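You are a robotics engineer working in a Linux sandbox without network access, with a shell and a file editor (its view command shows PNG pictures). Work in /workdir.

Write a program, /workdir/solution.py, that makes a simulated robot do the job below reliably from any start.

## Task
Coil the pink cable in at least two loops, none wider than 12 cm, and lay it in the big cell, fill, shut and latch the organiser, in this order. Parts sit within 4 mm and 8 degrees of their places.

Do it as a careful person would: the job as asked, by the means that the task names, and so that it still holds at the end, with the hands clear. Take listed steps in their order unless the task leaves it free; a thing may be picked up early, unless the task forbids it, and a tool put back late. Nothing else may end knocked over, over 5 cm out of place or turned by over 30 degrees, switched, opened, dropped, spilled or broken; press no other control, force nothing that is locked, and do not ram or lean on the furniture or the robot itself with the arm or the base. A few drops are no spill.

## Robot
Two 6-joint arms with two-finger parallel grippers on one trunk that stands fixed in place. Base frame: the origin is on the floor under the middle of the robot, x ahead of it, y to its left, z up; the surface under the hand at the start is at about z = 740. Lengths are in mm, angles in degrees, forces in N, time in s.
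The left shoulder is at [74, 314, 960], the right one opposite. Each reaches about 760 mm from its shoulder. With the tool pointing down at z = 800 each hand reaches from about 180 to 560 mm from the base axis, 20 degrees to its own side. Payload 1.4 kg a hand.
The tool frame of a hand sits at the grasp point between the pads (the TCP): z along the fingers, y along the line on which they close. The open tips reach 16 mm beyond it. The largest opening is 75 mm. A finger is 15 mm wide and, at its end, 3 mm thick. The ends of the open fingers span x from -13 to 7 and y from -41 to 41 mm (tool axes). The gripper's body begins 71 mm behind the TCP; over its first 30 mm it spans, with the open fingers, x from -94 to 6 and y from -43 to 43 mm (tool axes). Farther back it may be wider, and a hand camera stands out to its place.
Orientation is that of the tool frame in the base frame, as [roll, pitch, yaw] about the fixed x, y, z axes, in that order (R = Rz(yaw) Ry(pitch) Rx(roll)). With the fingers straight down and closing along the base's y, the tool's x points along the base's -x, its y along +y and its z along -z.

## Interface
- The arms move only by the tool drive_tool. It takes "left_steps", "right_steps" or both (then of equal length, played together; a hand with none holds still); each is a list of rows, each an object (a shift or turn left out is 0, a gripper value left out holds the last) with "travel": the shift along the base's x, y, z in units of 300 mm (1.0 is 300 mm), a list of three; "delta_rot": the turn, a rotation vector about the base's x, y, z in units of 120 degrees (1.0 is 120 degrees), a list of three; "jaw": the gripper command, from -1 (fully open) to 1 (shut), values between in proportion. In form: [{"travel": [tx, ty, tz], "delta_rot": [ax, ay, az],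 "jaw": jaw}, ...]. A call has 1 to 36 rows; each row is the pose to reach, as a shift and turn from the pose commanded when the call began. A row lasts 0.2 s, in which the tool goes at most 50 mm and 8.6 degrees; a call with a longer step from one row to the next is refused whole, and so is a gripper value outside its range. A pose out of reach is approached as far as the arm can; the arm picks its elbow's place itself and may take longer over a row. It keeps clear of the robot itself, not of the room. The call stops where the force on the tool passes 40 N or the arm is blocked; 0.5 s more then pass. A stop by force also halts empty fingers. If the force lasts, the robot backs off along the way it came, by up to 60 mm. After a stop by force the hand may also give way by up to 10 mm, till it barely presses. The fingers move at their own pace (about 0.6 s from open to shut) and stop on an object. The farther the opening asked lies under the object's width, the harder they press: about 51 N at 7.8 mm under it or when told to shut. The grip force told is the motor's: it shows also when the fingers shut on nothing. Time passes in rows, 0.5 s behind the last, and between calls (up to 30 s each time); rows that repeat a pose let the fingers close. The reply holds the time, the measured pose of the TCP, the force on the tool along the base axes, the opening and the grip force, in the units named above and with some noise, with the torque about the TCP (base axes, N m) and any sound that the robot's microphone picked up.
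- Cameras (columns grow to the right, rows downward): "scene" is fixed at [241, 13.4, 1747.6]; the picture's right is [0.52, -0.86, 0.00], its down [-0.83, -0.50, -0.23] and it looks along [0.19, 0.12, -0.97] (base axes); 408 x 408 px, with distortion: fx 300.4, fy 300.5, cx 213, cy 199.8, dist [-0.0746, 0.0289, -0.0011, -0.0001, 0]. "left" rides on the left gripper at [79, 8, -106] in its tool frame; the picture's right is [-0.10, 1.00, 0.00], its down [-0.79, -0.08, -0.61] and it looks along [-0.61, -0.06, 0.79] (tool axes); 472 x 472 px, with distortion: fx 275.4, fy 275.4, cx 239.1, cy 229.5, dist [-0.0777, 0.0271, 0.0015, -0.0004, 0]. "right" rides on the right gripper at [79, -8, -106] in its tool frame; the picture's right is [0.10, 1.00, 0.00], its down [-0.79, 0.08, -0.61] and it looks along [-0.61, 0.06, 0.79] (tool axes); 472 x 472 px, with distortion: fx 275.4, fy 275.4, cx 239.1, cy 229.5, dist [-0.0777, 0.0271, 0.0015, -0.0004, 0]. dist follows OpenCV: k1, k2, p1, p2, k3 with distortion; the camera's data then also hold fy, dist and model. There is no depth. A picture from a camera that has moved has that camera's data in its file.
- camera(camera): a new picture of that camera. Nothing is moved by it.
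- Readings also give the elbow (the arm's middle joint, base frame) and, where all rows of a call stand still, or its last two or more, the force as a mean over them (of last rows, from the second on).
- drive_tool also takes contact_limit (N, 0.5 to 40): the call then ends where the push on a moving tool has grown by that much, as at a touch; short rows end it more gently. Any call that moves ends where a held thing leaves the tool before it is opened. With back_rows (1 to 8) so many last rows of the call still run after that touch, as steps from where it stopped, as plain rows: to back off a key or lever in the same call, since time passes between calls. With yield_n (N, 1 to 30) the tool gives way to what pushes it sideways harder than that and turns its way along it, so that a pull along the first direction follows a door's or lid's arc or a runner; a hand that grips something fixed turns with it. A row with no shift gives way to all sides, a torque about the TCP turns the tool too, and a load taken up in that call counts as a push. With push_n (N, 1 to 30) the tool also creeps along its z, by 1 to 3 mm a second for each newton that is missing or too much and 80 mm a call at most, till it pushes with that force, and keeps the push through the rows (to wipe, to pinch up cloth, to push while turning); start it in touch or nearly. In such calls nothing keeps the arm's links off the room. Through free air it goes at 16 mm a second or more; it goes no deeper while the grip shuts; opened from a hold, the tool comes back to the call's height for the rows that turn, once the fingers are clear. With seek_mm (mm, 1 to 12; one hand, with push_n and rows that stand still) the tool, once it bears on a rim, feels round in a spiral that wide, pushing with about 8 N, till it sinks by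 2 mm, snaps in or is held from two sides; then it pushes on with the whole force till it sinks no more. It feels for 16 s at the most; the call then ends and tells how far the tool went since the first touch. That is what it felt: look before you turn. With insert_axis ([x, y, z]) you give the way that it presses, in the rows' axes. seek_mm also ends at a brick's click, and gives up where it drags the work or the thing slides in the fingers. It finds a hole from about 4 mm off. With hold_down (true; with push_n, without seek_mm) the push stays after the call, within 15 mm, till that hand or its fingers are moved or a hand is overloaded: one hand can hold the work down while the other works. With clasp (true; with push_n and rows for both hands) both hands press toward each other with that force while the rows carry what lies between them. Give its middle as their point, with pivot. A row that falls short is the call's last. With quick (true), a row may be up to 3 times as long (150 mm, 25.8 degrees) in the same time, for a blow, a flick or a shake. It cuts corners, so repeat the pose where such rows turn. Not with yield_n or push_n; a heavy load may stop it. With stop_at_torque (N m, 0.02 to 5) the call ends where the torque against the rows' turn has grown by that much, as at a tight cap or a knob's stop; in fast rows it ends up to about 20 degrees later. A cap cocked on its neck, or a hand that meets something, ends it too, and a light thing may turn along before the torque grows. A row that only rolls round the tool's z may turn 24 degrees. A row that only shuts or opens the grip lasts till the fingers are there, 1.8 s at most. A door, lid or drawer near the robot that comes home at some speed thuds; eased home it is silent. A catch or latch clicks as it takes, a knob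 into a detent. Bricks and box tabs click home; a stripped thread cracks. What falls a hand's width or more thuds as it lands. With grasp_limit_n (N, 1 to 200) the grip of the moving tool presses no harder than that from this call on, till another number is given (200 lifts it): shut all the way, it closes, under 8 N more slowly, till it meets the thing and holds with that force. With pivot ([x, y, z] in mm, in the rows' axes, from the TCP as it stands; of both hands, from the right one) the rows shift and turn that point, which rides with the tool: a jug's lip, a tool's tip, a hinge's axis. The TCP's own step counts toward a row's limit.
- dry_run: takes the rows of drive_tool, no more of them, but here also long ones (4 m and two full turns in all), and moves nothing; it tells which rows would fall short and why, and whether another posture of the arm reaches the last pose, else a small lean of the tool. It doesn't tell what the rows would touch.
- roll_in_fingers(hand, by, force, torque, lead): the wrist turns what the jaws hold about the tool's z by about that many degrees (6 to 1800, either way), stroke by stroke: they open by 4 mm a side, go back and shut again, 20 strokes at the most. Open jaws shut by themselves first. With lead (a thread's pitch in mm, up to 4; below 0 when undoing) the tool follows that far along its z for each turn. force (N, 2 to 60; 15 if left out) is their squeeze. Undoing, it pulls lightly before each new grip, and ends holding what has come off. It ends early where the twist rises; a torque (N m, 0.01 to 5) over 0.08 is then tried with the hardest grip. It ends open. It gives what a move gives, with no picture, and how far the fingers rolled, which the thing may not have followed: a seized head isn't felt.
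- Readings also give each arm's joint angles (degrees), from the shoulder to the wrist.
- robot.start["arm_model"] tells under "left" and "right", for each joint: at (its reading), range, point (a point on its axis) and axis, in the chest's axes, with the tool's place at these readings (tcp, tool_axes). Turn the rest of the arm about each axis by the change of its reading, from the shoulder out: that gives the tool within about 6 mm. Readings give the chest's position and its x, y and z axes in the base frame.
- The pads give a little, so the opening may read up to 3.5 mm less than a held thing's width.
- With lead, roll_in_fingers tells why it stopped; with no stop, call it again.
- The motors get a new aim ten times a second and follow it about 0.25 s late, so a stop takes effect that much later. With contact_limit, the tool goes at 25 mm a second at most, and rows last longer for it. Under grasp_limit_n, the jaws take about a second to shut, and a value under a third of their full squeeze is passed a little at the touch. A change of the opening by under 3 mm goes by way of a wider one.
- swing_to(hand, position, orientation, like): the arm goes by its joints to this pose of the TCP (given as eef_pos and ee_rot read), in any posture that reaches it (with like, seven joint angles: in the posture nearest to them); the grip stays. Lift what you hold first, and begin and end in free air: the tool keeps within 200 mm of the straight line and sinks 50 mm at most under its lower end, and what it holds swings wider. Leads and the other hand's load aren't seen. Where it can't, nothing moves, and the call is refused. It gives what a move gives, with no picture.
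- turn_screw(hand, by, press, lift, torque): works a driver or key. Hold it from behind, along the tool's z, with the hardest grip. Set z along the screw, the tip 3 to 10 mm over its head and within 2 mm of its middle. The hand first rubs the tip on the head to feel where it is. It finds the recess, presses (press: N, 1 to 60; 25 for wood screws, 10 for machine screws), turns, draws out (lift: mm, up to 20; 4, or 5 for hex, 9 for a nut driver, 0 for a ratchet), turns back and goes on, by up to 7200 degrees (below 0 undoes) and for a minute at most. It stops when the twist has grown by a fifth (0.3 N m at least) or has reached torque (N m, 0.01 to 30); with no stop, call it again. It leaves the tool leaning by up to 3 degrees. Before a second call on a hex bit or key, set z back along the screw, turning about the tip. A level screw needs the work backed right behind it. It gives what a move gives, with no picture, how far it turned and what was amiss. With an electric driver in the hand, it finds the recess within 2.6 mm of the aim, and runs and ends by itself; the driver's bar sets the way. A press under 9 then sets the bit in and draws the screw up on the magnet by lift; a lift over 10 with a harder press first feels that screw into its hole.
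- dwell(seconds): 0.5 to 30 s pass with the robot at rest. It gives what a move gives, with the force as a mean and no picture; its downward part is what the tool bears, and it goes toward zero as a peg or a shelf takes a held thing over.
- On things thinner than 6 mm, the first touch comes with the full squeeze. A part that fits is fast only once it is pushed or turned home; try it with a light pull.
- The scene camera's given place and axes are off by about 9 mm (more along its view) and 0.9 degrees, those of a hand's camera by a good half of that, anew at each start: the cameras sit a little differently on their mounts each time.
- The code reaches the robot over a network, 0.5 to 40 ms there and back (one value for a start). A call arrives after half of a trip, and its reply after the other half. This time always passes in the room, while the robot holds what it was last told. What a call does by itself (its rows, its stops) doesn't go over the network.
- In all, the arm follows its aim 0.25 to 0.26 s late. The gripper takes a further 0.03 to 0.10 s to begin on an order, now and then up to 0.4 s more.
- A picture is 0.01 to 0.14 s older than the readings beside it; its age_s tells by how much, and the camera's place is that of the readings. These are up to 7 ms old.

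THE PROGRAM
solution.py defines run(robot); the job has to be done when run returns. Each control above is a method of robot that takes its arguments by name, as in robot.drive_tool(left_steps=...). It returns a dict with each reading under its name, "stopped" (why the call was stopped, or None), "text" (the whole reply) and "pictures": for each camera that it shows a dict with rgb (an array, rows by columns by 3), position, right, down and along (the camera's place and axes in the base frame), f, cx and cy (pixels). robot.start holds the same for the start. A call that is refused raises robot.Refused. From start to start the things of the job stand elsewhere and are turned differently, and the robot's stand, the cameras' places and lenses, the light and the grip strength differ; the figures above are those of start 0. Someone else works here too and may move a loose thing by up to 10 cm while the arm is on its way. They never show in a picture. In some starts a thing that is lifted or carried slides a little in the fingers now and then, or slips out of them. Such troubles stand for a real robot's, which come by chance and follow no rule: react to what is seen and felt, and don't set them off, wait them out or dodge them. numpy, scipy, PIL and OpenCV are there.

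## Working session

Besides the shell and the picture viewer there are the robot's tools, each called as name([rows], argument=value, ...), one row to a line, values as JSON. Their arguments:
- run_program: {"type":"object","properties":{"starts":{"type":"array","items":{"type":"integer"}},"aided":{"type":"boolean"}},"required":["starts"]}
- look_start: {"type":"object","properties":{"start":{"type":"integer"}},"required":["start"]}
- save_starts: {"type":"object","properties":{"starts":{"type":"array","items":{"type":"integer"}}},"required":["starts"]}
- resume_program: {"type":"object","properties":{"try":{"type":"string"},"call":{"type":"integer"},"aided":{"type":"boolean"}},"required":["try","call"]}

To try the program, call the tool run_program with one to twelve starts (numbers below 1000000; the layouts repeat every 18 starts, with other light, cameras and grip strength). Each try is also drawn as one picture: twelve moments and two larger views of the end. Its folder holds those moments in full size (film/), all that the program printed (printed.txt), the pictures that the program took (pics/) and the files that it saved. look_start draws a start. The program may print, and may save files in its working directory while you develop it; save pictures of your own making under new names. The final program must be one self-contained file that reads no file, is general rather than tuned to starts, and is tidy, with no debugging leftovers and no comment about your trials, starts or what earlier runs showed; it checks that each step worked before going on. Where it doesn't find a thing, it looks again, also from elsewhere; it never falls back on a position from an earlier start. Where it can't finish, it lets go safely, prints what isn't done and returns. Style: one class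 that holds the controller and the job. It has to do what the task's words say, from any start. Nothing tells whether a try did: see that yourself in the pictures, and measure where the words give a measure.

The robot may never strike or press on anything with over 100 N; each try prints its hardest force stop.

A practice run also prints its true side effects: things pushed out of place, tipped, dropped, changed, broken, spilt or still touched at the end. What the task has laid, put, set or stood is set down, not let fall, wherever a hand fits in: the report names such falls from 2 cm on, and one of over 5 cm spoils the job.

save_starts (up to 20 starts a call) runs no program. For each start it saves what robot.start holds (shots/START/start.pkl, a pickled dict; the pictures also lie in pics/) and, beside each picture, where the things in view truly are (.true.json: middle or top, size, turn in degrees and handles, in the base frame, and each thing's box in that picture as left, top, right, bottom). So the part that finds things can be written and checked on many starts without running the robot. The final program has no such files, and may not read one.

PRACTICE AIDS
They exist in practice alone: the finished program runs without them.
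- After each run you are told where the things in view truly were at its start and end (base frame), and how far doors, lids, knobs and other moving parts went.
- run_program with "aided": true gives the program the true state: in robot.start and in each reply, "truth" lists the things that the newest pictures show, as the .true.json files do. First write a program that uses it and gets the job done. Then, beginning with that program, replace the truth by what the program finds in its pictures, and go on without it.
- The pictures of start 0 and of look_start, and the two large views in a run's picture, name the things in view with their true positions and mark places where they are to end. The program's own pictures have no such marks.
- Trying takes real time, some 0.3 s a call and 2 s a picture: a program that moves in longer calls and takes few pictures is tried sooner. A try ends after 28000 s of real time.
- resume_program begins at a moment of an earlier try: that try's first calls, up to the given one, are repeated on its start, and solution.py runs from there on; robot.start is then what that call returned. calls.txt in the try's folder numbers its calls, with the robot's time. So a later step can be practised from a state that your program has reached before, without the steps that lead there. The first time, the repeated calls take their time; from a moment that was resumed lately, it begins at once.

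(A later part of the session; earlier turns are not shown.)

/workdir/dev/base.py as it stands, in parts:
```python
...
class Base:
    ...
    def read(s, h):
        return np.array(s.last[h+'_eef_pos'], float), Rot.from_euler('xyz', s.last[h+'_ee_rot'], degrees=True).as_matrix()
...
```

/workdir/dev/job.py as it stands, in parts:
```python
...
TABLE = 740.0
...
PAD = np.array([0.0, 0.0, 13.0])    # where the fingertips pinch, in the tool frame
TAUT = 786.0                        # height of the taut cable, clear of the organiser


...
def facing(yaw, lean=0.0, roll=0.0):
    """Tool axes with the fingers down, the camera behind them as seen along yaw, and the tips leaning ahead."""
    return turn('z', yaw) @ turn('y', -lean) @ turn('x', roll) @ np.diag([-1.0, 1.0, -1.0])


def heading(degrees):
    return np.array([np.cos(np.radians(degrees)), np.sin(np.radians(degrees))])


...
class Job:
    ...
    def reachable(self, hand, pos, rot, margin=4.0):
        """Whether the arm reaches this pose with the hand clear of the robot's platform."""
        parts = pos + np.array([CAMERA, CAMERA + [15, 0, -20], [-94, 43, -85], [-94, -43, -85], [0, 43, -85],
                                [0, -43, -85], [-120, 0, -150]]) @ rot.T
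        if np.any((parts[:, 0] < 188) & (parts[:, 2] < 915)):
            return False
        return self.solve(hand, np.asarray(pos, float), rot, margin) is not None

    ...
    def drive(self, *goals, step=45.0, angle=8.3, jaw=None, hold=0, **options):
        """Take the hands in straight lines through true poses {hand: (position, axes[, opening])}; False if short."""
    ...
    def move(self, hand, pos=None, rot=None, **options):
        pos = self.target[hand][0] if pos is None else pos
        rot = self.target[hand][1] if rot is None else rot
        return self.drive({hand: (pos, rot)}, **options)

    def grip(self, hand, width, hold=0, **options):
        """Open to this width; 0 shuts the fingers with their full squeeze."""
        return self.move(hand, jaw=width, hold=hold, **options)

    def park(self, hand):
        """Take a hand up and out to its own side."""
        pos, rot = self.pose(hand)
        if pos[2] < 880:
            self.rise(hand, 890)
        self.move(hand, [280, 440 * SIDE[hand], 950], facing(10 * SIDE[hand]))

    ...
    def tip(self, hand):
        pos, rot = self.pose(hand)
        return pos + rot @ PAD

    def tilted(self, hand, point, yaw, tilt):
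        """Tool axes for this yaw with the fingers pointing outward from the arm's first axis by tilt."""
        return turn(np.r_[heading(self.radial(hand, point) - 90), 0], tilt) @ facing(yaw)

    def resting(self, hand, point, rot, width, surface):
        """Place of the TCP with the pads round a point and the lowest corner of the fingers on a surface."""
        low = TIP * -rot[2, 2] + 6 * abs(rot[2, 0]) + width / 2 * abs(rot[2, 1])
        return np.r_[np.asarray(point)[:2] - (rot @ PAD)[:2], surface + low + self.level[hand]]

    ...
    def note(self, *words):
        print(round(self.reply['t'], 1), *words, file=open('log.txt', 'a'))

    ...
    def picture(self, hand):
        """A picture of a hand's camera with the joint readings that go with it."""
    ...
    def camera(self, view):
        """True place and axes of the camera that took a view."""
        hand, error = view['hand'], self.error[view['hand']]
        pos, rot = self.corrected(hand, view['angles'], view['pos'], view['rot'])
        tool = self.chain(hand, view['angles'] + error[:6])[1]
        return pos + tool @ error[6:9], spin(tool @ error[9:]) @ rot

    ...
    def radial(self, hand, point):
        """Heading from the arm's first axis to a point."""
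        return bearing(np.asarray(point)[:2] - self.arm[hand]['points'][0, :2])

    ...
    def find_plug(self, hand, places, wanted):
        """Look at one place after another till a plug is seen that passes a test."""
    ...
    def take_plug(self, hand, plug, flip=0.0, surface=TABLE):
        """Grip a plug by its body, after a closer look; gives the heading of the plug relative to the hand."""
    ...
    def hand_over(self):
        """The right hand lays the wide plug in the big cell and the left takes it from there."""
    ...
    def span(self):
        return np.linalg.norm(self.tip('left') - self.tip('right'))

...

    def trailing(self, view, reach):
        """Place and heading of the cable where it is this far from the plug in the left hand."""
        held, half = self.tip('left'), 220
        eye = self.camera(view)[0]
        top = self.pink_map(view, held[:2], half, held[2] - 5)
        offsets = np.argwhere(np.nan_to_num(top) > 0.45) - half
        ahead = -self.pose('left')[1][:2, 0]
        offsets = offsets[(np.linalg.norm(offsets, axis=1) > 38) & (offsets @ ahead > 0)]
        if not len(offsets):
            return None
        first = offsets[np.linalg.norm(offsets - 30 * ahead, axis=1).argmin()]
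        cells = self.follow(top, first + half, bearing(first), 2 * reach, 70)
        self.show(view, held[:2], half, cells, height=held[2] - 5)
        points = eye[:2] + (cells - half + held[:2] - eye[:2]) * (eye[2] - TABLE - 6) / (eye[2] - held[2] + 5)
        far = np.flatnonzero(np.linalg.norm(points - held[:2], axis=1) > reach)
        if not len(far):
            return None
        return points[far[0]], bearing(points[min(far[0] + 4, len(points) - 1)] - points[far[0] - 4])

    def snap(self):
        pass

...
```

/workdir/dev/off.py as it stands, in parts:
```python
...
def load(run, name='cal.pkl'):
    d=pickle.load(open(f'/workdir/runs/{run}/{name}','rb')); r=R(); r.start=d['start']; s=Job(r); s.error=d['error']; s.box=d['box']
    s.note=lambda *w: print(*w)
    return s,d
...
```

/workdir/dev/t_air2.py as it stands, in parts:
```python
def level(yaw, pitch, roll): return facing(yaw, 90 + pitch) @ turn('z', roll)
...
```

```bash
cd /workdir && cat dev/t_fork.py && cat dev/mk.sh dev/mkk.sh dev/hook.py dev/tiles.sh
```

```text
def raw(s, hand, box=(90, 390)):
    v = s.picture(hand); a, b = box; im = cv2.resize(np.uint8(np.clip(v['rgb'][a - 40:b - 40, a:b, ::-1] * 1.4, 0, 255)), (241, 241), interpolation=cv2.INTER_AREA)
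    s.tiles = getattr(s, 'tiles', []) + [im]
    tiles = s.tiles + [np.zeros_like(s.tiles[0])] * (-len(s.tiles) % 7)
    cv2.imwrite('tiles.png', np.vstack([np.hstack(tiles[k:k + 7]) for k in range(0, len(tiles), 7)]))
def test(s, robot):
    import os
    kinks = 2; w, B, y0, y1 = [(50, (370, -320), -116, 107), (50, (290, -450), -146, 36), (60, (370, -320), -116, 64), (38, (290, -450), -146, 46), (64, (290, -450), -146, 36), (50, (330, -170), -85, 138)][int(os.getcwd().split('start')[-1]) // 18 % 6]
    views = s.survey()
    pickle.dump(dict(views=views, error=s.error, box=s.box, start={k: v for k, v in robot.start.items() if k != 'pictures'}), open('cal.pkl', 'wb'))
    s.note('variant', w, B, y0, y1)
    for k in range(2):
        if s.hand_over(): break
        s.park('left'); s.park('right')
    else: return s.note('no hand over')
    s.bench = np.array([np.clip(s.box[0] + 10, 320, 370), -330])
    s.move('left', *s.anchor(s.box[1] + 330 + 130, 880))
    places = [(450, -240), (480, -380), (450, -100), (350, -300)]
    for k in range(2):
        plug = s.find_plug('right', places, lambda plug: True)
        if plug and s.take_plug('right', plug): break
    else: return s.note('no small')
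    s.drive({'left': s.anchor(700, 900), 'right': s.winder(-90, 900)})
    s.drive({'left': s.anchor(895, 900), 'right': s.winder(-90, 900)})
    length = s.bend(900, 150, 45)
    for k in range(kinks - 1):
        side = s.regrip(length, 60 if k == 0 else w + 12, 8)
        length = s.bend(length - side, 160, 35)
    view = s.look_at_coil(length); centre, half = s.bench + [20, 70], 130
    top = s.pink_map(view, centre, half); strand = s.standing(top, half - 70 - 15); corner = strand[-1]
    mask = np.nan_to_num(top) > 0.45; cells = np.argwhere(mask); cells = cells[np.linalg.norm(cells - corner, axis=1) < 75]
    hull = cv2.fillConvexPoly(np.zeros(mask.shape, np.uint8), cv2.convexHull(np.int32(cells[:, ::-1])), 1)
    room = ndi.distance_transform_edt(~mask & (hull > 0)); cell = np.array(np.unravel_index(room.argmax(), room.shape), float)
    s.show(view, centre, half, strand, cell, 0, 2)
    C = cell + centre - half; s.note('centre', C, room.max(), 'corner', corner + centre - half, length)
    pickle.dump(dict(error=s.error, box=s.box, level=s.level, bench=s.bench, C=C, length=length), open('state.pkl', 'wb')); s.note('HOOK')
    pos = s.resting('right', C, facing(-100), 0, TABLE)
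    s.move('right', pos + [0, 0, 40], facing(-100), jaw=0); s.move('right', pos + [0, 0, 9], step=20)
    lag = np.clip(s.pose('right')[0] - s.target['right'][0], -8, 8)
    for deeper in (4, 8, 12):
        s.move('right', pos - lag - [0, 0, deeper], step=5, hold=1)
        above = s.pose('right')[0][2] - pos[2]
        if above + deeper > 2.0: break
    floor = s.pose('right')[0][2] + 0.5
    s.note('floor', floor, above, deeper, lag)
    def both(span, yaw, jaw):
        s.bench = np.array([0.5 * C[0] + 175, C[1]])
        return {'left': s.anchor(span, 748 + 0.07 * span + max(0, 0.1 * (350 - span))), 'right': (np.r_[C, floor], facing(yaw), jaw)}
    def now(): return s.tip('left')[1] - s.tip('right')[1]
    span = now(); s.drive(both(span, -100, 0)); C = np.array(B, float)
    s.drive(both(span - 5, y0, 0), step=20)
    for n in range(13):
        s.drive(both(span, y0, w), hold=2)
        if n < 3: raw(s, 'right')
        goals = []
        for yaw in np.linspace(y0, y1, 12)[1:]:
            span -= np.radians((y1 - y0) / 11) * ((w / 2 + 5) * abs(np.sin(np.radians(yaw - 9))) + 8 * abs(np.cos(np.radians(yaw - 9)))) * 0.85
            goals.append(both(span, yaw, w))
        ok = s.drive(*goals, quick=True, angle=24)
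        lags = [round(span - now())]
        for k in range(7):
            if lags[-1] > 7: break
            span += 14; s.drive(both(span, y1, w))
            lags.append(round(span - now()))
        span = now()
        s.note('stroke', n, round(span), lags, round(s.reply['left_ft_force'][1]), s.pose('right')[0] - s.target['right'][0])
        raw(s, 'right')
        span -= 5
        s.drive(both(span, y1, w), both(span, y1, 0), hold=2)
        if span < 260 or lags[-1] < 0: break
        s.drive(both(span, y0, 0), quick=True, angle=24)
    s.rise('right', 800); s.bench = C - [20, 30]
    s.show(s.look_at_coil(200), C, 130)
cd /workdir; cat dev/job.py dev/$1.py dev/hook.py > solution.py; python -m py_compile solution.py
cd /workdir; cat dev/job_kink.py dev/$1.py dev/hook.py > solution.py; python -m py_compile solution.py


import pickle, traceback
def run(robot):
    np.set_printoptions(precision=1, suppress=True, linewidth=200, legacy='1.25')
    if 'RESUME' in globals():
        now = robot.start; robot.start = pickle.load(open(f'/workdir/runs/{RESUME}/cal.pkl', 'rb'))['start']; s = Job(robot)
        s.__dict__.update(pickle.load(open(f'/workdir/runs/{RESUME}/{globals().get("STATE", "state")}.pkl', 'rb'))); s.reply = {**s.reply, **now}
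        s.command = {h: s.reading(h) for h in HANDS}; s.target = {h: s.pose(h) for h in HANDS}
    else: s = Job(robot)
    try: test(s, robot)
    except Exception: s.note(traceback.format_exc()[-900:]); print('EXC')
cd /workdir; python - "$@" <<'P'
import cv2,numpy as np,glob,sys
I=[cv2.imread(f) for f in sorted(glob.glob(f'runs/{sys.argv[1]}_start*/{sys.argv[2] if len(sys.argv)>2 else "tiles"}.png'))]
print(sorted(glob.glob(f'runs/{sys.argv[1]}_start*/tiles.png')))
cv2.imwrite('v/a.png',np.vstack([np.vstack([i,np.full((4,i.shape[1],3),255,np.uint8)]) for i in I]))
P
```

```bash
cd /workdir && sed -n 296,402p dev/job.py
```

```text
        rgb = np.asarray(shot['rgb'], np.float32)
        return dict(hand=hand, rgb=rgb, angles=self.angles(hand), tool=self.reading(hand),
                    focal=np.array([shot['f'], shot['fy']]), middle=np.array([shot['cx'], shot['cy']]),
                    dist=np.array(shot['dist'], float), pos=np.array(shot['position'], float),
                    rot=np.array([shot['right'], shot['down'], shot['along']], float).T,
                    bright=np.log(cv2.GaussianBlur(0.6 * rgb[..., 2] + 0.4 * rgb[..., 1], (0, 0), 0.7) + 25))

    def camera(self, view):
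        """True place and axes of the camera that took a view."""
        hand, error = view['hand'], self.error[view['hand']]
        pos, rot = self.corrected(hand, view['angles'], view['pos'], view['rot'])
        tool = self.chain(hand, view['angles'] + error[:6])[1]
        return pos + tool @ error[6:9], spin(tool @ error[9:]) @ rot

    def project(self, view, points, camera=None):
        """Pixels of points in the base frame; those out of sight land outside the picture."""
        pos, rot = camera or self.camera(view)
        local = (np.asarray(points, float) - pos) @ rot
        x, y = (local[..., k] / np.maximum(local[..., 2], 1e-3) for k in (0, 1))
        r2 = np.minimum(x * x + y * y, 3.0)
        k1, k2, p1, p2, k3 = view['dist']
        radial = 1 + r2 * (k1 + r2 * (k2 + r2 * k3))
        bent = np.stack([x * radial + 2 * p1 * x * y + p2 * (r2 + 2 * x * x),
                         y * radial + 2 * p2 * x * y + p1 * (r2 + 2 * y * y)], -1)
        return np.where((r2 < 3.0)[..., None], bent * view['focal'] + view['middle'], -99.0)

    def overhead(self, view, layer, centre, half, height, yaw=0.0, cell=1.0, fill=0.0):
        """A layer of a view on a level plane: rows run along yaw, columns to the left of it."""
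        rows, cols = (np.arange(-(n // cell), n // cell + 1) * cell for n in np.broadcast_to(half, 2))
        flat = centre[:2] + rows[:, None, None] * heading(yaw) + cols[None, :, None] * heading(yaw + 90)
        pixels = self.project(view, np.dstack([flat, np.full(flat.shape[:2], height)])).astype(np.float32)
        return cv2.remap(layer, pixels[..., 0], pixels[..., 1], cv2.INTER_LINEAR, borderValue=fill)

    def aim(self, hand, point, yaw=0.0, lean=0.0, roll=0.0, height=920.0):
        """A reachable pose, leaning more if need be, whose camera has the point in the clear part of its picture."""
        for extra in (0, 10, 20, 30, 40):
            rot = facing(yaw, lean + extra, roll)
            eye, ray = rot @ CAMERA, rot @ np.array([-0.28, 0.0, 0.96])
            pos = np.r_[point[:2] - eye[:2] + ray[:2] * (height + eye[2] - TABLE) / ray[2], height]
            if (pos + rot @ [-130, 0, -130])[0] < 570 and self.reachable(hand, pos, rot):
                return pos, rot
        return None

    def look(self, hand, point, **how):
        """A picture of a place on the table, or None if the hand cannot take it that way."""
        goal = self.aim(hand, np.asarray(point, float), **how)
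        if goal is None or not self.move(hand, *goal, jaw=75, hold=1):
            return None
        return self.picture(hand)

    def radial(self, hand, point):
        """Heading from the arm's first axis to a point."""
        return bearing(np.asarray(point)[:2] - self.arm[hand]['points'][0, :2])

    # ---------------------------------------------------------------- the organiser and the calibration

    def placed(self, points, box=None):
        """Base-frame place of (left, back, height) points of the organiser."""
        box = self.box if box is None else box
        points = np.asarray(points, float)
        flat = box[:2] + points[..., :1] * heading(box[2] + 90) + points[..., 1:2] * heading(box[2])
        return np.concatenate([flat, points[..., 2:]], -1)

    def spot_box(self, view, centre=(330, 20), radius=190, yaws=np.arange(-50, 51, 2.0)):
        """Score and pose of the best match of the organiser's rim in a view."""
        centre, best, half = np.array(centre, float), (0.0, None), radius + 150
        for yaw in yaws:
            top = self.overhead(view, view['bright'], centre, half, RIM, yaw, 2.0, np.nan)
            ridges = []
            for axis in (0, 1):
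                ridge = np.nan_to_num(top - np.maximum(np.roll(top, 2, axis), np.roll(top, -2, axis)))
                ridge = ndi.uniform_filter1d(np.clip(ridge, -0.03, 0.08), 7, 1 - axis)
                ridges.append(ndi.maximum_filter1d(ridge, 3, axis).clip(0))
            score = 0
            for (a, b), weight in zip(LINES[:RIM_LINES, :, 1::-1], (1, 1, 1, 1, 2, 2)):
                axis, length = int(a[0] != b[0]), int(np.linalg.norm(b - a) / 2)
                line = ndi.uniform_filter1d(ridges[axis], length, 1 - axis) * length * weight
                score = score + np.roll(line, -np.round((a + b) / 4).astype(int), (0, 1))
            score = score[75:-75, 75:-75]
            if score.max() > best[0]:
                back, left = (np.array(np.unravel_index(score.argmax(), score.shape)) - radius // 2) * 2.0
                best = score.max(), np.r_[centre + back * heading(yaw) + left * heading(yaw + 90), yaw]
        return best

    def edges(self, view, box, lines, reach):
        """Points on the organiser's lines, each with the nearest bright ridge in the view and the normal there."""
        counts = (np.linalg.norm(lines[:, 1] - lines[:, 0], axis=1) / 4).astype(int)
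        points = np.vstack([np.linspace(a, b, n) for (a, b), n in zip(lines, counts)])
        ahead = points + np.repeat((lines[:, 1] - lines[:, 0]) / counts[:, None], counts, 0)
        pixels = self.project(view, self.placed(points, box))
        along = self.project(view, self.placed(ahead, box)) - pixels
        along /= np.linalg.norm(along, axis=1)[:, None] + 1e-9
        normal = np.c_[-along[:, 1], along[:, 0]]
        offsets = np.arange(-reach - 3, reach + 3.1, 0.5)
        across = pixels[:, None] + offsets[:, None] * normal[:, None]
        profile = np.mean([ndi.map_coordinates(view['bright'], (across + k * along[:, None]).T[::-1], order=1,
                                               cval=np.nan).T for k in (-2, 0, 2)], 0)
        flanks = profile[:, :-12], profile[:, 12:]
        ridge = np.nan_to_num(profile[:, 6:-6] - 0.6 * np.maximum(*flanks) - 0.4 * np.minimum(*flanks))
        offsets = offsets[6:-6]
        peak = (ridge * np.exp(-0.5 * (offsets / reach) ** 2)).argmax(1)
        inner = np.clip(peak, 1, len(offsets) - 2)
        before, top, after = (ridge[np.arange(len(ridge)), inner + k] for k in (-1, 0, 1))
        offset = offsets[inner] + np.clip(0.25 * (before - after) / np.minimum(before - 2 * top + after, -1e-6), -.5, .5)
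        good = (top > 0.04) & (peak == inner)
        return points[good], (pixels + offset[:, None] * normal)[good], normal[good]
```

```bash
cd /workdir && sed -n '/def hand_over/,$p' dev/job_kink.py; cat runs/040_start67/log.txt
```

```text
    def hand_over(self):
        """The right hand lays the wide plug in the big cell and the left takes it from there."""
        places = [(470, -200), (480, -360), (480, -60), (560, -200), (350, -250), (350, -420)]
        plug = self.find_plug('right', places, lambda plug: plug[2] > 14.5)
        if plug is None or not self.take_plug('right', plug):
            return False
        pointing = 95 - 0.2 * self.box[1]
        spot = self.box[:2] + 12 * heading(pointing)
        for tilt in (0, 10, 20, 30, 40):
            rot = self.tilted('right', spot, pointing, tilt)
            pos = self.resting('right', spot, rot, 32, TABLE + 8)
            if self.reachable('right', pos + [0, 0, 70], rot):
                break
        self.move('right', [min(self.target['right'][0][0], 420), self.target['right'][0][1], 840])
        self.move('right', pos + [0, 0, 70], rot)
        self.move('right', pos, step=25)
        self.grip('right', 32)
        self.move('right', pos + [0, 0, 70])
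        self.park('right')
        plug = self.find_plug('left', [spot], lambda plug: np.linalg.norm(plug[0] - spot) < 70)
        return plug is not None and self.take_plug('left', plug, 180, TABLE + 2)

    def anchor(self, length, height=TAUT):
        """Pose of the left hand that holds the end of the cable this far from the bench."""
        point = np.r_[self.bench + [0, length], height]
        reach = np.linalg.norm(point[:2] - self.arm['left']['points'][0, :2])
        rot = self.tilted('left', point, self.radial('left', point) - 105, np.clip((reach - 390) / 3.5, 0, 52))
        return point - rot @ PAD, rot

    def winder(self, yaw, height=TAUT):
        """Pose of the right hand over the bench."""
        return np.r_[self.bench, height + PAD[2] + self.level['right']], facing(yaw)

    def span(self):
        return np.linalg.norm(self.tip('left') - self.tip('right'))

    def tighten(self, length, height=TAUT):
        """Draw the cable taut between the hands; gives its length there and the span asked for, or None."""
        for extra in (18, 28, 40):
            self.drive({'left': self.anchor(length + extra, height), 'right': self.winder(-90, height)}, step=35, hold=1)
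            span = self.span()
            self.note('taut', round(length), extra, round(span), self.reply['left_ft_force'], self.reply['right_ft_force'], self.opening('right'))
            if length + extra - span > 11:
                return span, length + extra
        return None

    def bend(self, length, angle, back):
        """Turn the right hand against the taut cable, which leaves a corner in it, and lay it down slack."""
        taut = self.tighten(length)
        if taut is None:
            return None
        length, asked = taut
        self.drive({'left': self.anchor(asked - 8), 'right': self.winder(angle - 90)}, angle=14, quick=True)
        self.note('turned', round(self.span()), self.reply['left_ft_force'], self.reply['right_ft_force'], self.opening('right'))
        self.snap()
        self.drive({'left': self.anchor(length - 25), 'right': self.winder(angle - 90 - back, TABLE + 5)})
        self.grip('right', min(self.opening('right') + 16, 75))
        self.move('right', self.target['right'][0] + [0, 0, 45])
        return length

    @staticmethod
    def standing(top, last):
        """Cells, 2 mm apart, of the strand that enters a map at the left and runs as far as its first corner."""
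        score = ndi.gaussian_filter(np.clip(np.nan_to_num(top), 0, 0.9), 0.8)
        for column in range(score.shape[1] - 6, 0, -4):
            if score[:, column].max() > 0.5 and not np.isnan(top[score[:, column].argmax(), column + 5]):
                break
        rows = np.flatnonzero(score[:, column] > 0.5)
        if not len(rows):
            return np.zeros((0, 2))
        cell, course, cells = np.array([rows[0] + 1.0, column]), -90.0, []
        ahead = np.arange(2, 13, 2.0)
        while cell[1] > last and len(cells) < 150:
            swings = np.arange(-60, 61, 3.0) if not cells else np.arange(-30, 31, 3.0)
            rays = cell[:, None, None] + heading(course + swings)[:, :, None] * ahead
            fit = ndi.map_coordinates(score, rays, order=1).mean(1)
            best = (fit - (0.001 if not cells else 0.003) * np.abs(swings)).argmax()
            if fit[best] < 0.4:
                break
            cells.append((*cell, course + swings[best]))
            course += swings[best]
            cell = cell + 2 * heading(course)
            if len(cells) > 10 and abs(course - cells[-8][2]) > 50:
                break
        cells = np.array(cells)[:, :2] if cells else np.zeros((0, 2))
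        return np.vstack([cells, cell + np.outer([0, 2, 4], heading(course))])

    @staticmethod
    def bundle(top, strand, side, gather):
        """A grip about a side's length from the strand's corner that takes in the turns running along it there.

        Gives its middle, yaw and opening, and how far it is from the corner."""
        top = np.clip(np.nan_to_num(top), 0, 0.9)
        mask = top > 0.45
        room = ndi.distance_transform_edt(~mask)
        slope = ndi.gaussian_filter(top, 1.0, (1, 0)) + 1j * ndi.gaussian_filter(top, 1.0, (0, 1))
        run = np.degrees(np.angle(ndi.gaussian_filter(-slope ** 2, 2.5))) / 2
        across, along, best = np.arange(-60, 71), np.arange(-9, 10), (-np.inf, None, None, None, None)
        low, high = np.meshgrid(np.arange(0, 53), np.arange(68, len(across)), indexing='ij')
        for steps in range(int(side - 24) // 2, min(int(side + 10) // 2, len(strand) - 7), 2):
            cell = strand[-1 - steps]
            for aside in (0, -12, 12):
                yaw = bearing(strand[-1 - steps + 6] - strand[-1 - steps - 6]) + aside
                grid = (cell[:, None, None] + heading(yaw + 90)[:, None, None] * across[:, None]
                        + heading(yaw)[:, None, None] * along)
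                pink, way, clear = (ndi.map_coordinates(layer, grid, order=0) for layer in (mask * 1.0, run, room))
                fits = np.interp(np.abs(wrap(2 * (way - yaw))) / 2, (22, 42), (1, 0)) * (np.abs(across) < gather)[:, None]
                good, bad = (np.r_[0, np.cumsum((pink * share).sum(1))] / 85 for share in (fits, 1 - fits))
                clear = np.interp(clear[:, 3:-3].min(1), (0, 3, 6, 12), (-4, -1.5, 0, 0.3))
                score = (np.interp(good[high] - good[low], (0, 1, 2, 4), (0, 1, 2.2, 3.2)) - 3 * (bad[high] - bad[low])
                         + clear[low] + clear[high] - 0.006 * (high - low)
                         - 0.04 * abs(2 * steps - side) - 0.01 * abs(aside) - 99 * (high - low > 77))
                a, b = np.unravel_index(score.argmax(), score.shape)
                if score[a, b] > best[0]:
                    middle = cell + heading(yaw + 90) * (across[low[a, b]] + across[high[a, b]]) / 2
                    best = score[a, b], middle, yaw, high[a, b] - low[a, b] - 3, 2 * steps
        return best[1:]

    def look_at_coil(self, length):
        if length > 340:
            return self.look('right', self.bench + [25, 100], yaw=-90, height=930)
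        return self.look('right', self.bench + [25, 35], yaw=-10, height=920)

    def regrip(self, length, side, gather):
        """Pinch the cable about a side's length on from the last corner; gives that length, or None."""
        view = self.look_at_coil(length)
        centre, half = self.bench + [20, 70], 130
        top = self.pink_map(view, centre, half)
        strand = self.standing(top, half - 70 - 15)
        cell, yaw, width, side = self.bundle(top, strand, side, gather)
        self.show(view, centre, half, strand, cell, yaw, width)
        if cell is None:
            return None
        held = self.pinch('right', cell + centre - half, facing(np.clip(yaw, -112, -30)), width)
        self.note('held', held, 'side', side)
        return side

    def snap(self):
        pass

    def show(self, view, centre, half, strand=(), cell=None, yaw=0, width=0):
        im = np.uint8(np.clip(self.overhead(view, view['rgb'][..., ::-1].copy(), centre, half, TABLE + 3) * 1.3, 0, 255))
        for p in strand[::2]: cv2.circle(im, (int(p[1]), int(p[0])), 0, (255, 255, 0), -1)
        for sg in (-1, 1) if cell is not None else ():
            a, b = (cell + sg * (width + 3) / 2 * heading(yaw + 90) + k * heading(yaw) for k in (-6, 6))
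            cv2.line(im, (int(a[1]), int(a[0])), (int(b[1]), int(b[0])), (0, 255, 0), 2)
        self.kept = getattr(self, 'kept', []) + [self.pink_map(view, centre, half).astype(np.float16)]; np.save('maps.npy', np.array(self.kept))
        self.tiles = getattr(self, 'tiles', []) + [cv2.resize(im[::-1, ::-1], (241, 241))]
        tiles = self.tiles + [np.zeros_like(self.tiles[0])] * (-len(self.tiles) % 7)
        cv2.imwrite('tiles.png', np.vstack([np.hstack(tiles[k:k + 7]) for k in range(0, len(tiles), 7)]))
33.4 box [354.1  90.6  -9.7] [(31, 504), (29, 370), (28, 410), (30, 494), (29, 424), (28, 323), (35, 360), (24, 440), (21, 431), (23, 454), (22, 458)] [-1.  -0.6  1.4  0.4 -2.8 -4.1 -3.3 -3.7  3.4 -0.5  0.   0. ] [-1.3  0.2  1.1  2.4 -2.3  2.1 -8.9  5.3  3.5  0.2 -0.6  0.3]
33.4 variant 38 (290, -450) -146 46
38.2 plug right (array([383.6, -71.5]), -35.733664056941805, 17.439088914585774) [(array([383.4, -66.6]), -35.97249974825634, 15.970562748477139)]
41.6 pinch right [383. -67.] 40 lag [4.3 1.  5.2] err [ 1.1 -0.2 -1. ] 4 [0.4, 0.0, 4.6]
43.0 held 14.3
61.1 plug left (array([389.2,  95.2]), 36.916637318332434, 15.970562748477139) [(array([383.6,  95.7]), 33.863633522518526, 15.124515496597098)]
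65.8 pinch left [384.  96.] 40 lag [ 0.9 -2.6  5.3] err [ 0.8 -0.8  0.6] 4 [-0.2, -0.4, 4.0]
67.1 held 15.6
73.3 plug right (array([ 348.3, -120.6]), -35.866977447326505, 11.806248474865697) [(array([ 346.8, -115.3]), -36.730244423668665, 11.649110640673518)]
76.7 pinch right [ 347. -115.] 40 lag [2.2 0.4 4. ] err [ 1.   0.3 -0.4] 4 [0.1, -1.1, 6.0]
78.0 held 9.9
84.0 taut 900 18 902 [0.5, -1.6, 0.5] [-1.6, 1.8, 0.7] 9.9
87.0 turned 873 [-2.2, -3.7, 0.9] [0.9, 3.9, -1.8] 9.9
97.5 pinch right [ 389. -224.] 27 lag [2.7 2.1 4.2] err [ 0.9  0.5 -1.6] 4 [-0.5, -0.7, 4.1]
99.0 held 1.5 side 60
100.6 taut 842 18 825 [3.7, -1.2, -0.2] [1.8, 3.5, -1.3] 1.5
103.5 turned 809 [0.7, -3.5, -0.6] [2.8, 5.5, -1.0] 1.3
110.8 centre [ 352.1 -295. ] 21.095023109728988 corner [ 330.2 -337. ] 824.814432355254
110.8 HOOK
114.6 floor 753.1644932082031 -0.33610123364178435 4 [ 2.3 -1.   3.4]
126.8 stroke 0 803 [-4, -1, -1, 0, 2, 3, 2, 1] 0 [ 2.7 -1.5  0.6]
139.4 stroke 1 816 [-1, 1, 1, 1, 1, 2, 8] -2 [3.5 0.2 0.6]
149.8 stroke 2 779 [-2, -1, 6, 16] -6 [-6.3 -1.1  3. ]
160.3 stroke 3 729 [0, 5, 14] -5 [6.3 0.1 0.8]
171.1 stroke 4 697 [-2, 2, 5, 12] -5 [-2.2 -1.   0.3]
180.8 stroke 5 653 [-1, 1, 9] -3 [-7.7 -1.4  0.7]
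190.9 stroke 6 599 [0, 7, 18] -4 [4.7 1.3 0.9]
201.1 stroke 7 540 [2, 10] -4 [-9.7 -1.5  0.7]
212.2 stroke 8 523 [-1, 1, 3, 5, 10] -2 [2.8 0.2 0.8]
223.5 stroke 9 504 [0, 1, 3, 4, 12] -2 [1.8 0.2 0.8]
235.2 stroke 10 486 [-3, -2, 2, 5, 11] -5 [ 7.8 -3.5  1.6]
246.6 stroke 11 467 [0, 1, 4, 6, 12] -2 [-1.2 -1.9  2.5]
257.8 stroke 12 451 [4, 3, 4, 5, 9] -2 [13.8  2.5  3.2]
```

View /workdir/runs/040_start67/tiles.png

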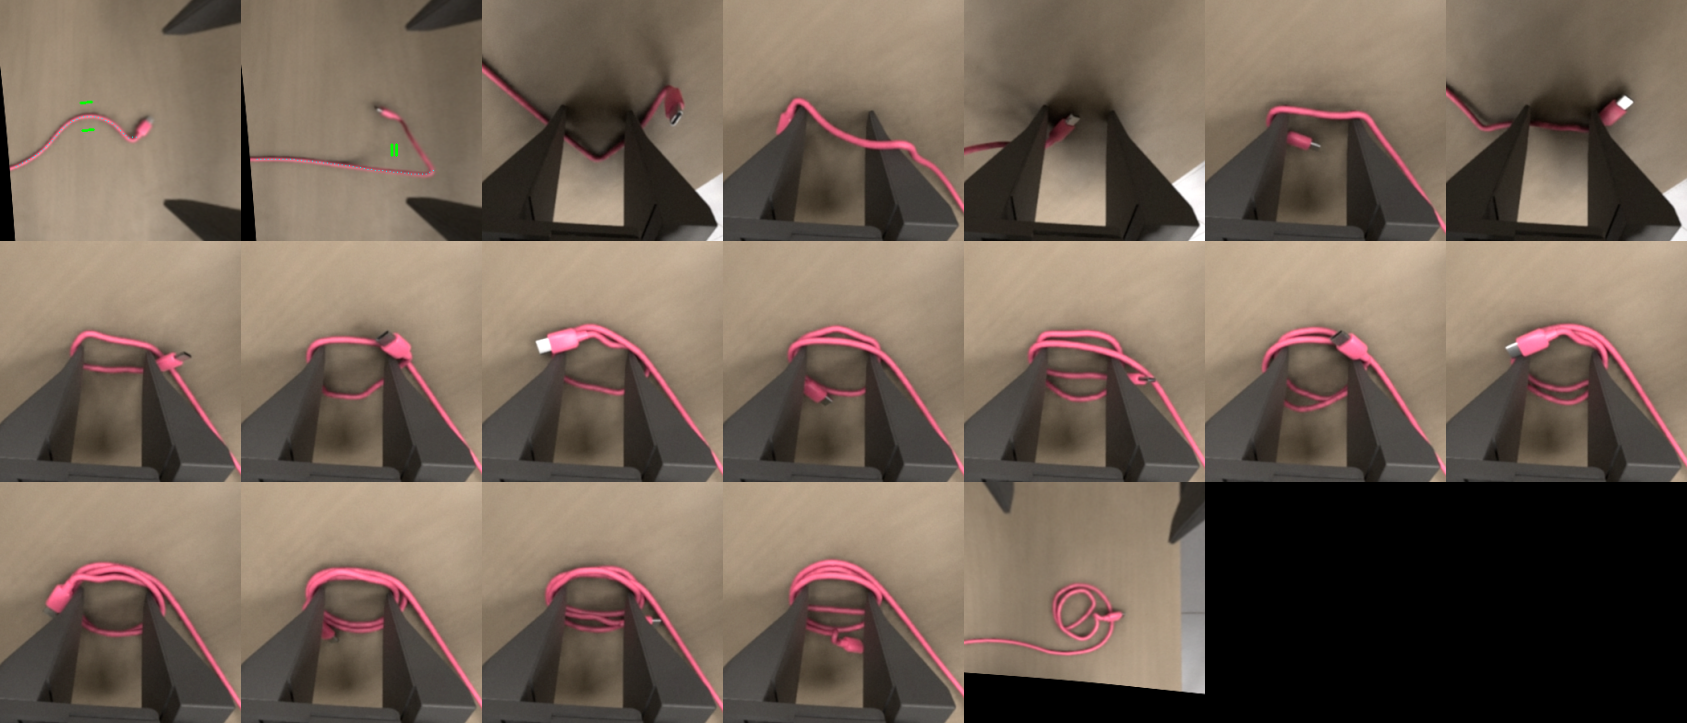

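```bash
cd /workdir && python - <<'P'
src = open('dev/job.py').read()
a = src.index('    def hand_over(self):')
b = src.index('    def span(self):')
c = src.index('    def trailing(self, view, reach):')
d = src.index('    def snap(self):')
new1 = '''    def hand_over(self):
        """The right hand lays the small plug in the big cell and the left takes it from there."""
        plug = self.find_plug('right', PLUG_PLACES, lambda plug: plug[2] < 14)
        if plug is None or not self.take_plug('right', plug):
            return False
        pointing = 95 - 0.2 * self.box[1]
        spot = self.box[:2] + 12 * heading(pointing)
        for tilt in (0, 10, 20, 30, 40):
            rot = self.tilted('right', spot, pointing, tilt)
            pos = self.resting('right', spot, rot, 28, TABLE + 8)
            if self.reachable('right', pos + [0, 0, 70], rot):
                break
        self.move('right', [min(self.target['right'][0][0], 420), self.target['right'][0][1], 900])
        self.move('right', pos + [0, 0, 130], rot)
        self.spy('over')
        self.move('right', pos, step=25)
        self.spy('down')
        self.grip('right', 28)
        self.move('right', pos + [0, 0, 70])
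        self.spy('up')
        self.park('right')
        plug = self.find_plug('left', [spot], lambda plug: np.linalg.norm(plug[0] - spot) < 70)
        return plug is not None and self.take_plug('left', plug, 180, TABLE + 2)

    def anchor(self, span, height=None):
        """Pose of the left hand that holds the end of the cable this far from the bench."""
        point = np.r_[320, self.bench[1] + span, max(748 + 0.115 * span, 788) if height is None else height]
        reach = np.linalg.norm(point[:2] - self.arm['left']['points'][0, :2])
        rot = self.tilted('left', point, self.radial('left', point) - 105, np.clip((reach - 390) / 3.5, 0, 52))
        return point - rot @ PAD, rot

    def winder(self, yaw, height):
        """Pose of the right hand with its fingertips over the bench."""
        return np.r_[self.bench, height + PAD[2] + self.level['right']], facing(yaw)

    def tighten(self, span, goal, step=14, tries=8):
        """Draw the left hand away till the cable holds it back; goal(span) gives the hands' poses."""
        lags = []
        for _ in range(tries):
            lags.append(round(span - self.span()))
            if lags[-1] > 7:
                self.note('  taut', round(self.span()), lags)
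                return span
            span += step
            self.drive(goal(span))
        self.note('  slack', round(self.span()), lags)
        return None

'''
src = src[:a] + new1 + src[b:c] + src[d:]
src = src.replace("        return np.linalg.norm(self.tip('left') - self.tip('right'))\n", "        return self.tip('left')[1] - self.tip('right')[1]\n")
src = src.replace("TAUT = 786.0                        # height of the taut cable, clear of the organiser\n", "PLUG_PLACES = [(470, -300), (470, -150), (480, -430), (560, -250), (350, -250), (350, -420), (480, -20)]\n")
src = src.replace('''    def snap(self):
        pass
''', '''    def spy(self, tag):
        truth = self.robot.camera(camera='scene').get('truth')
        self.note('spy', tag, [(t['name'][:12], t.get('middle', t.get('top')), t.get('turn')) for t in truth or [] if 'organi' in t['name']][:1])

    def raw(self, hand, box=(90, 390)):
        v = self.picture(hand); a, b = box; im = cv2.resize(np.uint8(np.clip(v['rgb'][a - 40:b - 40, a:b, ::-1] * 1.4, 0, 255)), (161, 161), interpolation=cv2.INTER_AREA)
        self.tile(im)

    def tile(self, im):
        self.tiles = getattr(self, 'tiles', []) + [cv2.resize(im, (161, 161), interpolation=cv2.INTER_AREA)]
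        tiles = self.tiles + [np.zeros_like(self.tiles[0])] * (-len(self.tiles) % 11)
        cv2.imwrite('tiles.png', np.vstack([np.hstack(tiles[k:k + 11]) for k in range(0, len(tiles), 11)]))
''')
i = src.index("        self.kept = getattr")
src = src[:i] + "        self.tile(im[::-1, ::-1].copy())\n"
open('dev/job.py', 'w').write(src)
P
python - <<'P'
import json
t=json.load(open('/workdir/shots/13/pics/000_scene.true.json'))
print(json.dumps(t)[:1500])
P
```

```text
{"time_s": 0.0, "things": [{"name": "pink cable", "centre": [277.0, -136.0, 742.0], "corners": [[317.0, -302.0, 742.0], [386.0, -59.0, 744.0], [253.0, 20.0, 742.0], [243.0, -282.0, 742.0]], "top_z": 744.0, "box": [239, 174, 343, 249]}, {"name": "big cell", "top": [363.0, 90.0, 742.0], "size": [132.0, 124.0], "yaw": -100.0}, {"name": "guest cable organiser", "centre": [366.0, 123.0, 753.0], "size": [203.0, 132.0, 27.0], "yaw": -100.0, "tilt": 0, "foot_top_z": [740.0, 767.0], "box": [165, 187, 240, 243]}, {"name": "strapped white cable", "centre": [410.0, 183.0, 752.0], "size": [56.0, 56.0, 20.0], "yaw": -100.0, "tilt": 0, "foot_top_z": [742.0, 762.0], "box": [169, 202, 188, 221]}, {"name": "strapped white cable", "centre": [439.0, 411.0, 750.0], "size": [56.0, 56.0, 20.0], "yaw": 117.0, "tilt": 0, "foot_top_z": [740.0, 760.0], "box": [96, 223, 114, 241]}, {"name": "small pink plug", "centre": [364.0, -117.0, 743.0], "size": [11.0, 6.0, 28.0], "yaw": -127.0, "tilt": 90, "foot_top_z": [740.0, 746.0]}, {"name": "wide pink plug", "centre": [401.0, -70.0, 744.0], "size": [15.0, 8.0, 38.0], "yaw": -127.0, "tilt": 90, "foot_top_z": [740.0, 748.0], "box": [252, 176, 258, 188]}, {"name": "organiser lid", "centre": [497.0, 101.0, 751.0], "handles": [[559.0, 90.0, 744.0]], "moves": "turns", "axis": [0.17, 0.99, 0.0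], "pivot": [433.0, 111.0, 767.0], "now": 188.4, "shut_open": [0.0, 200.0], "box": [158, 151, 230, 202]}]}
```

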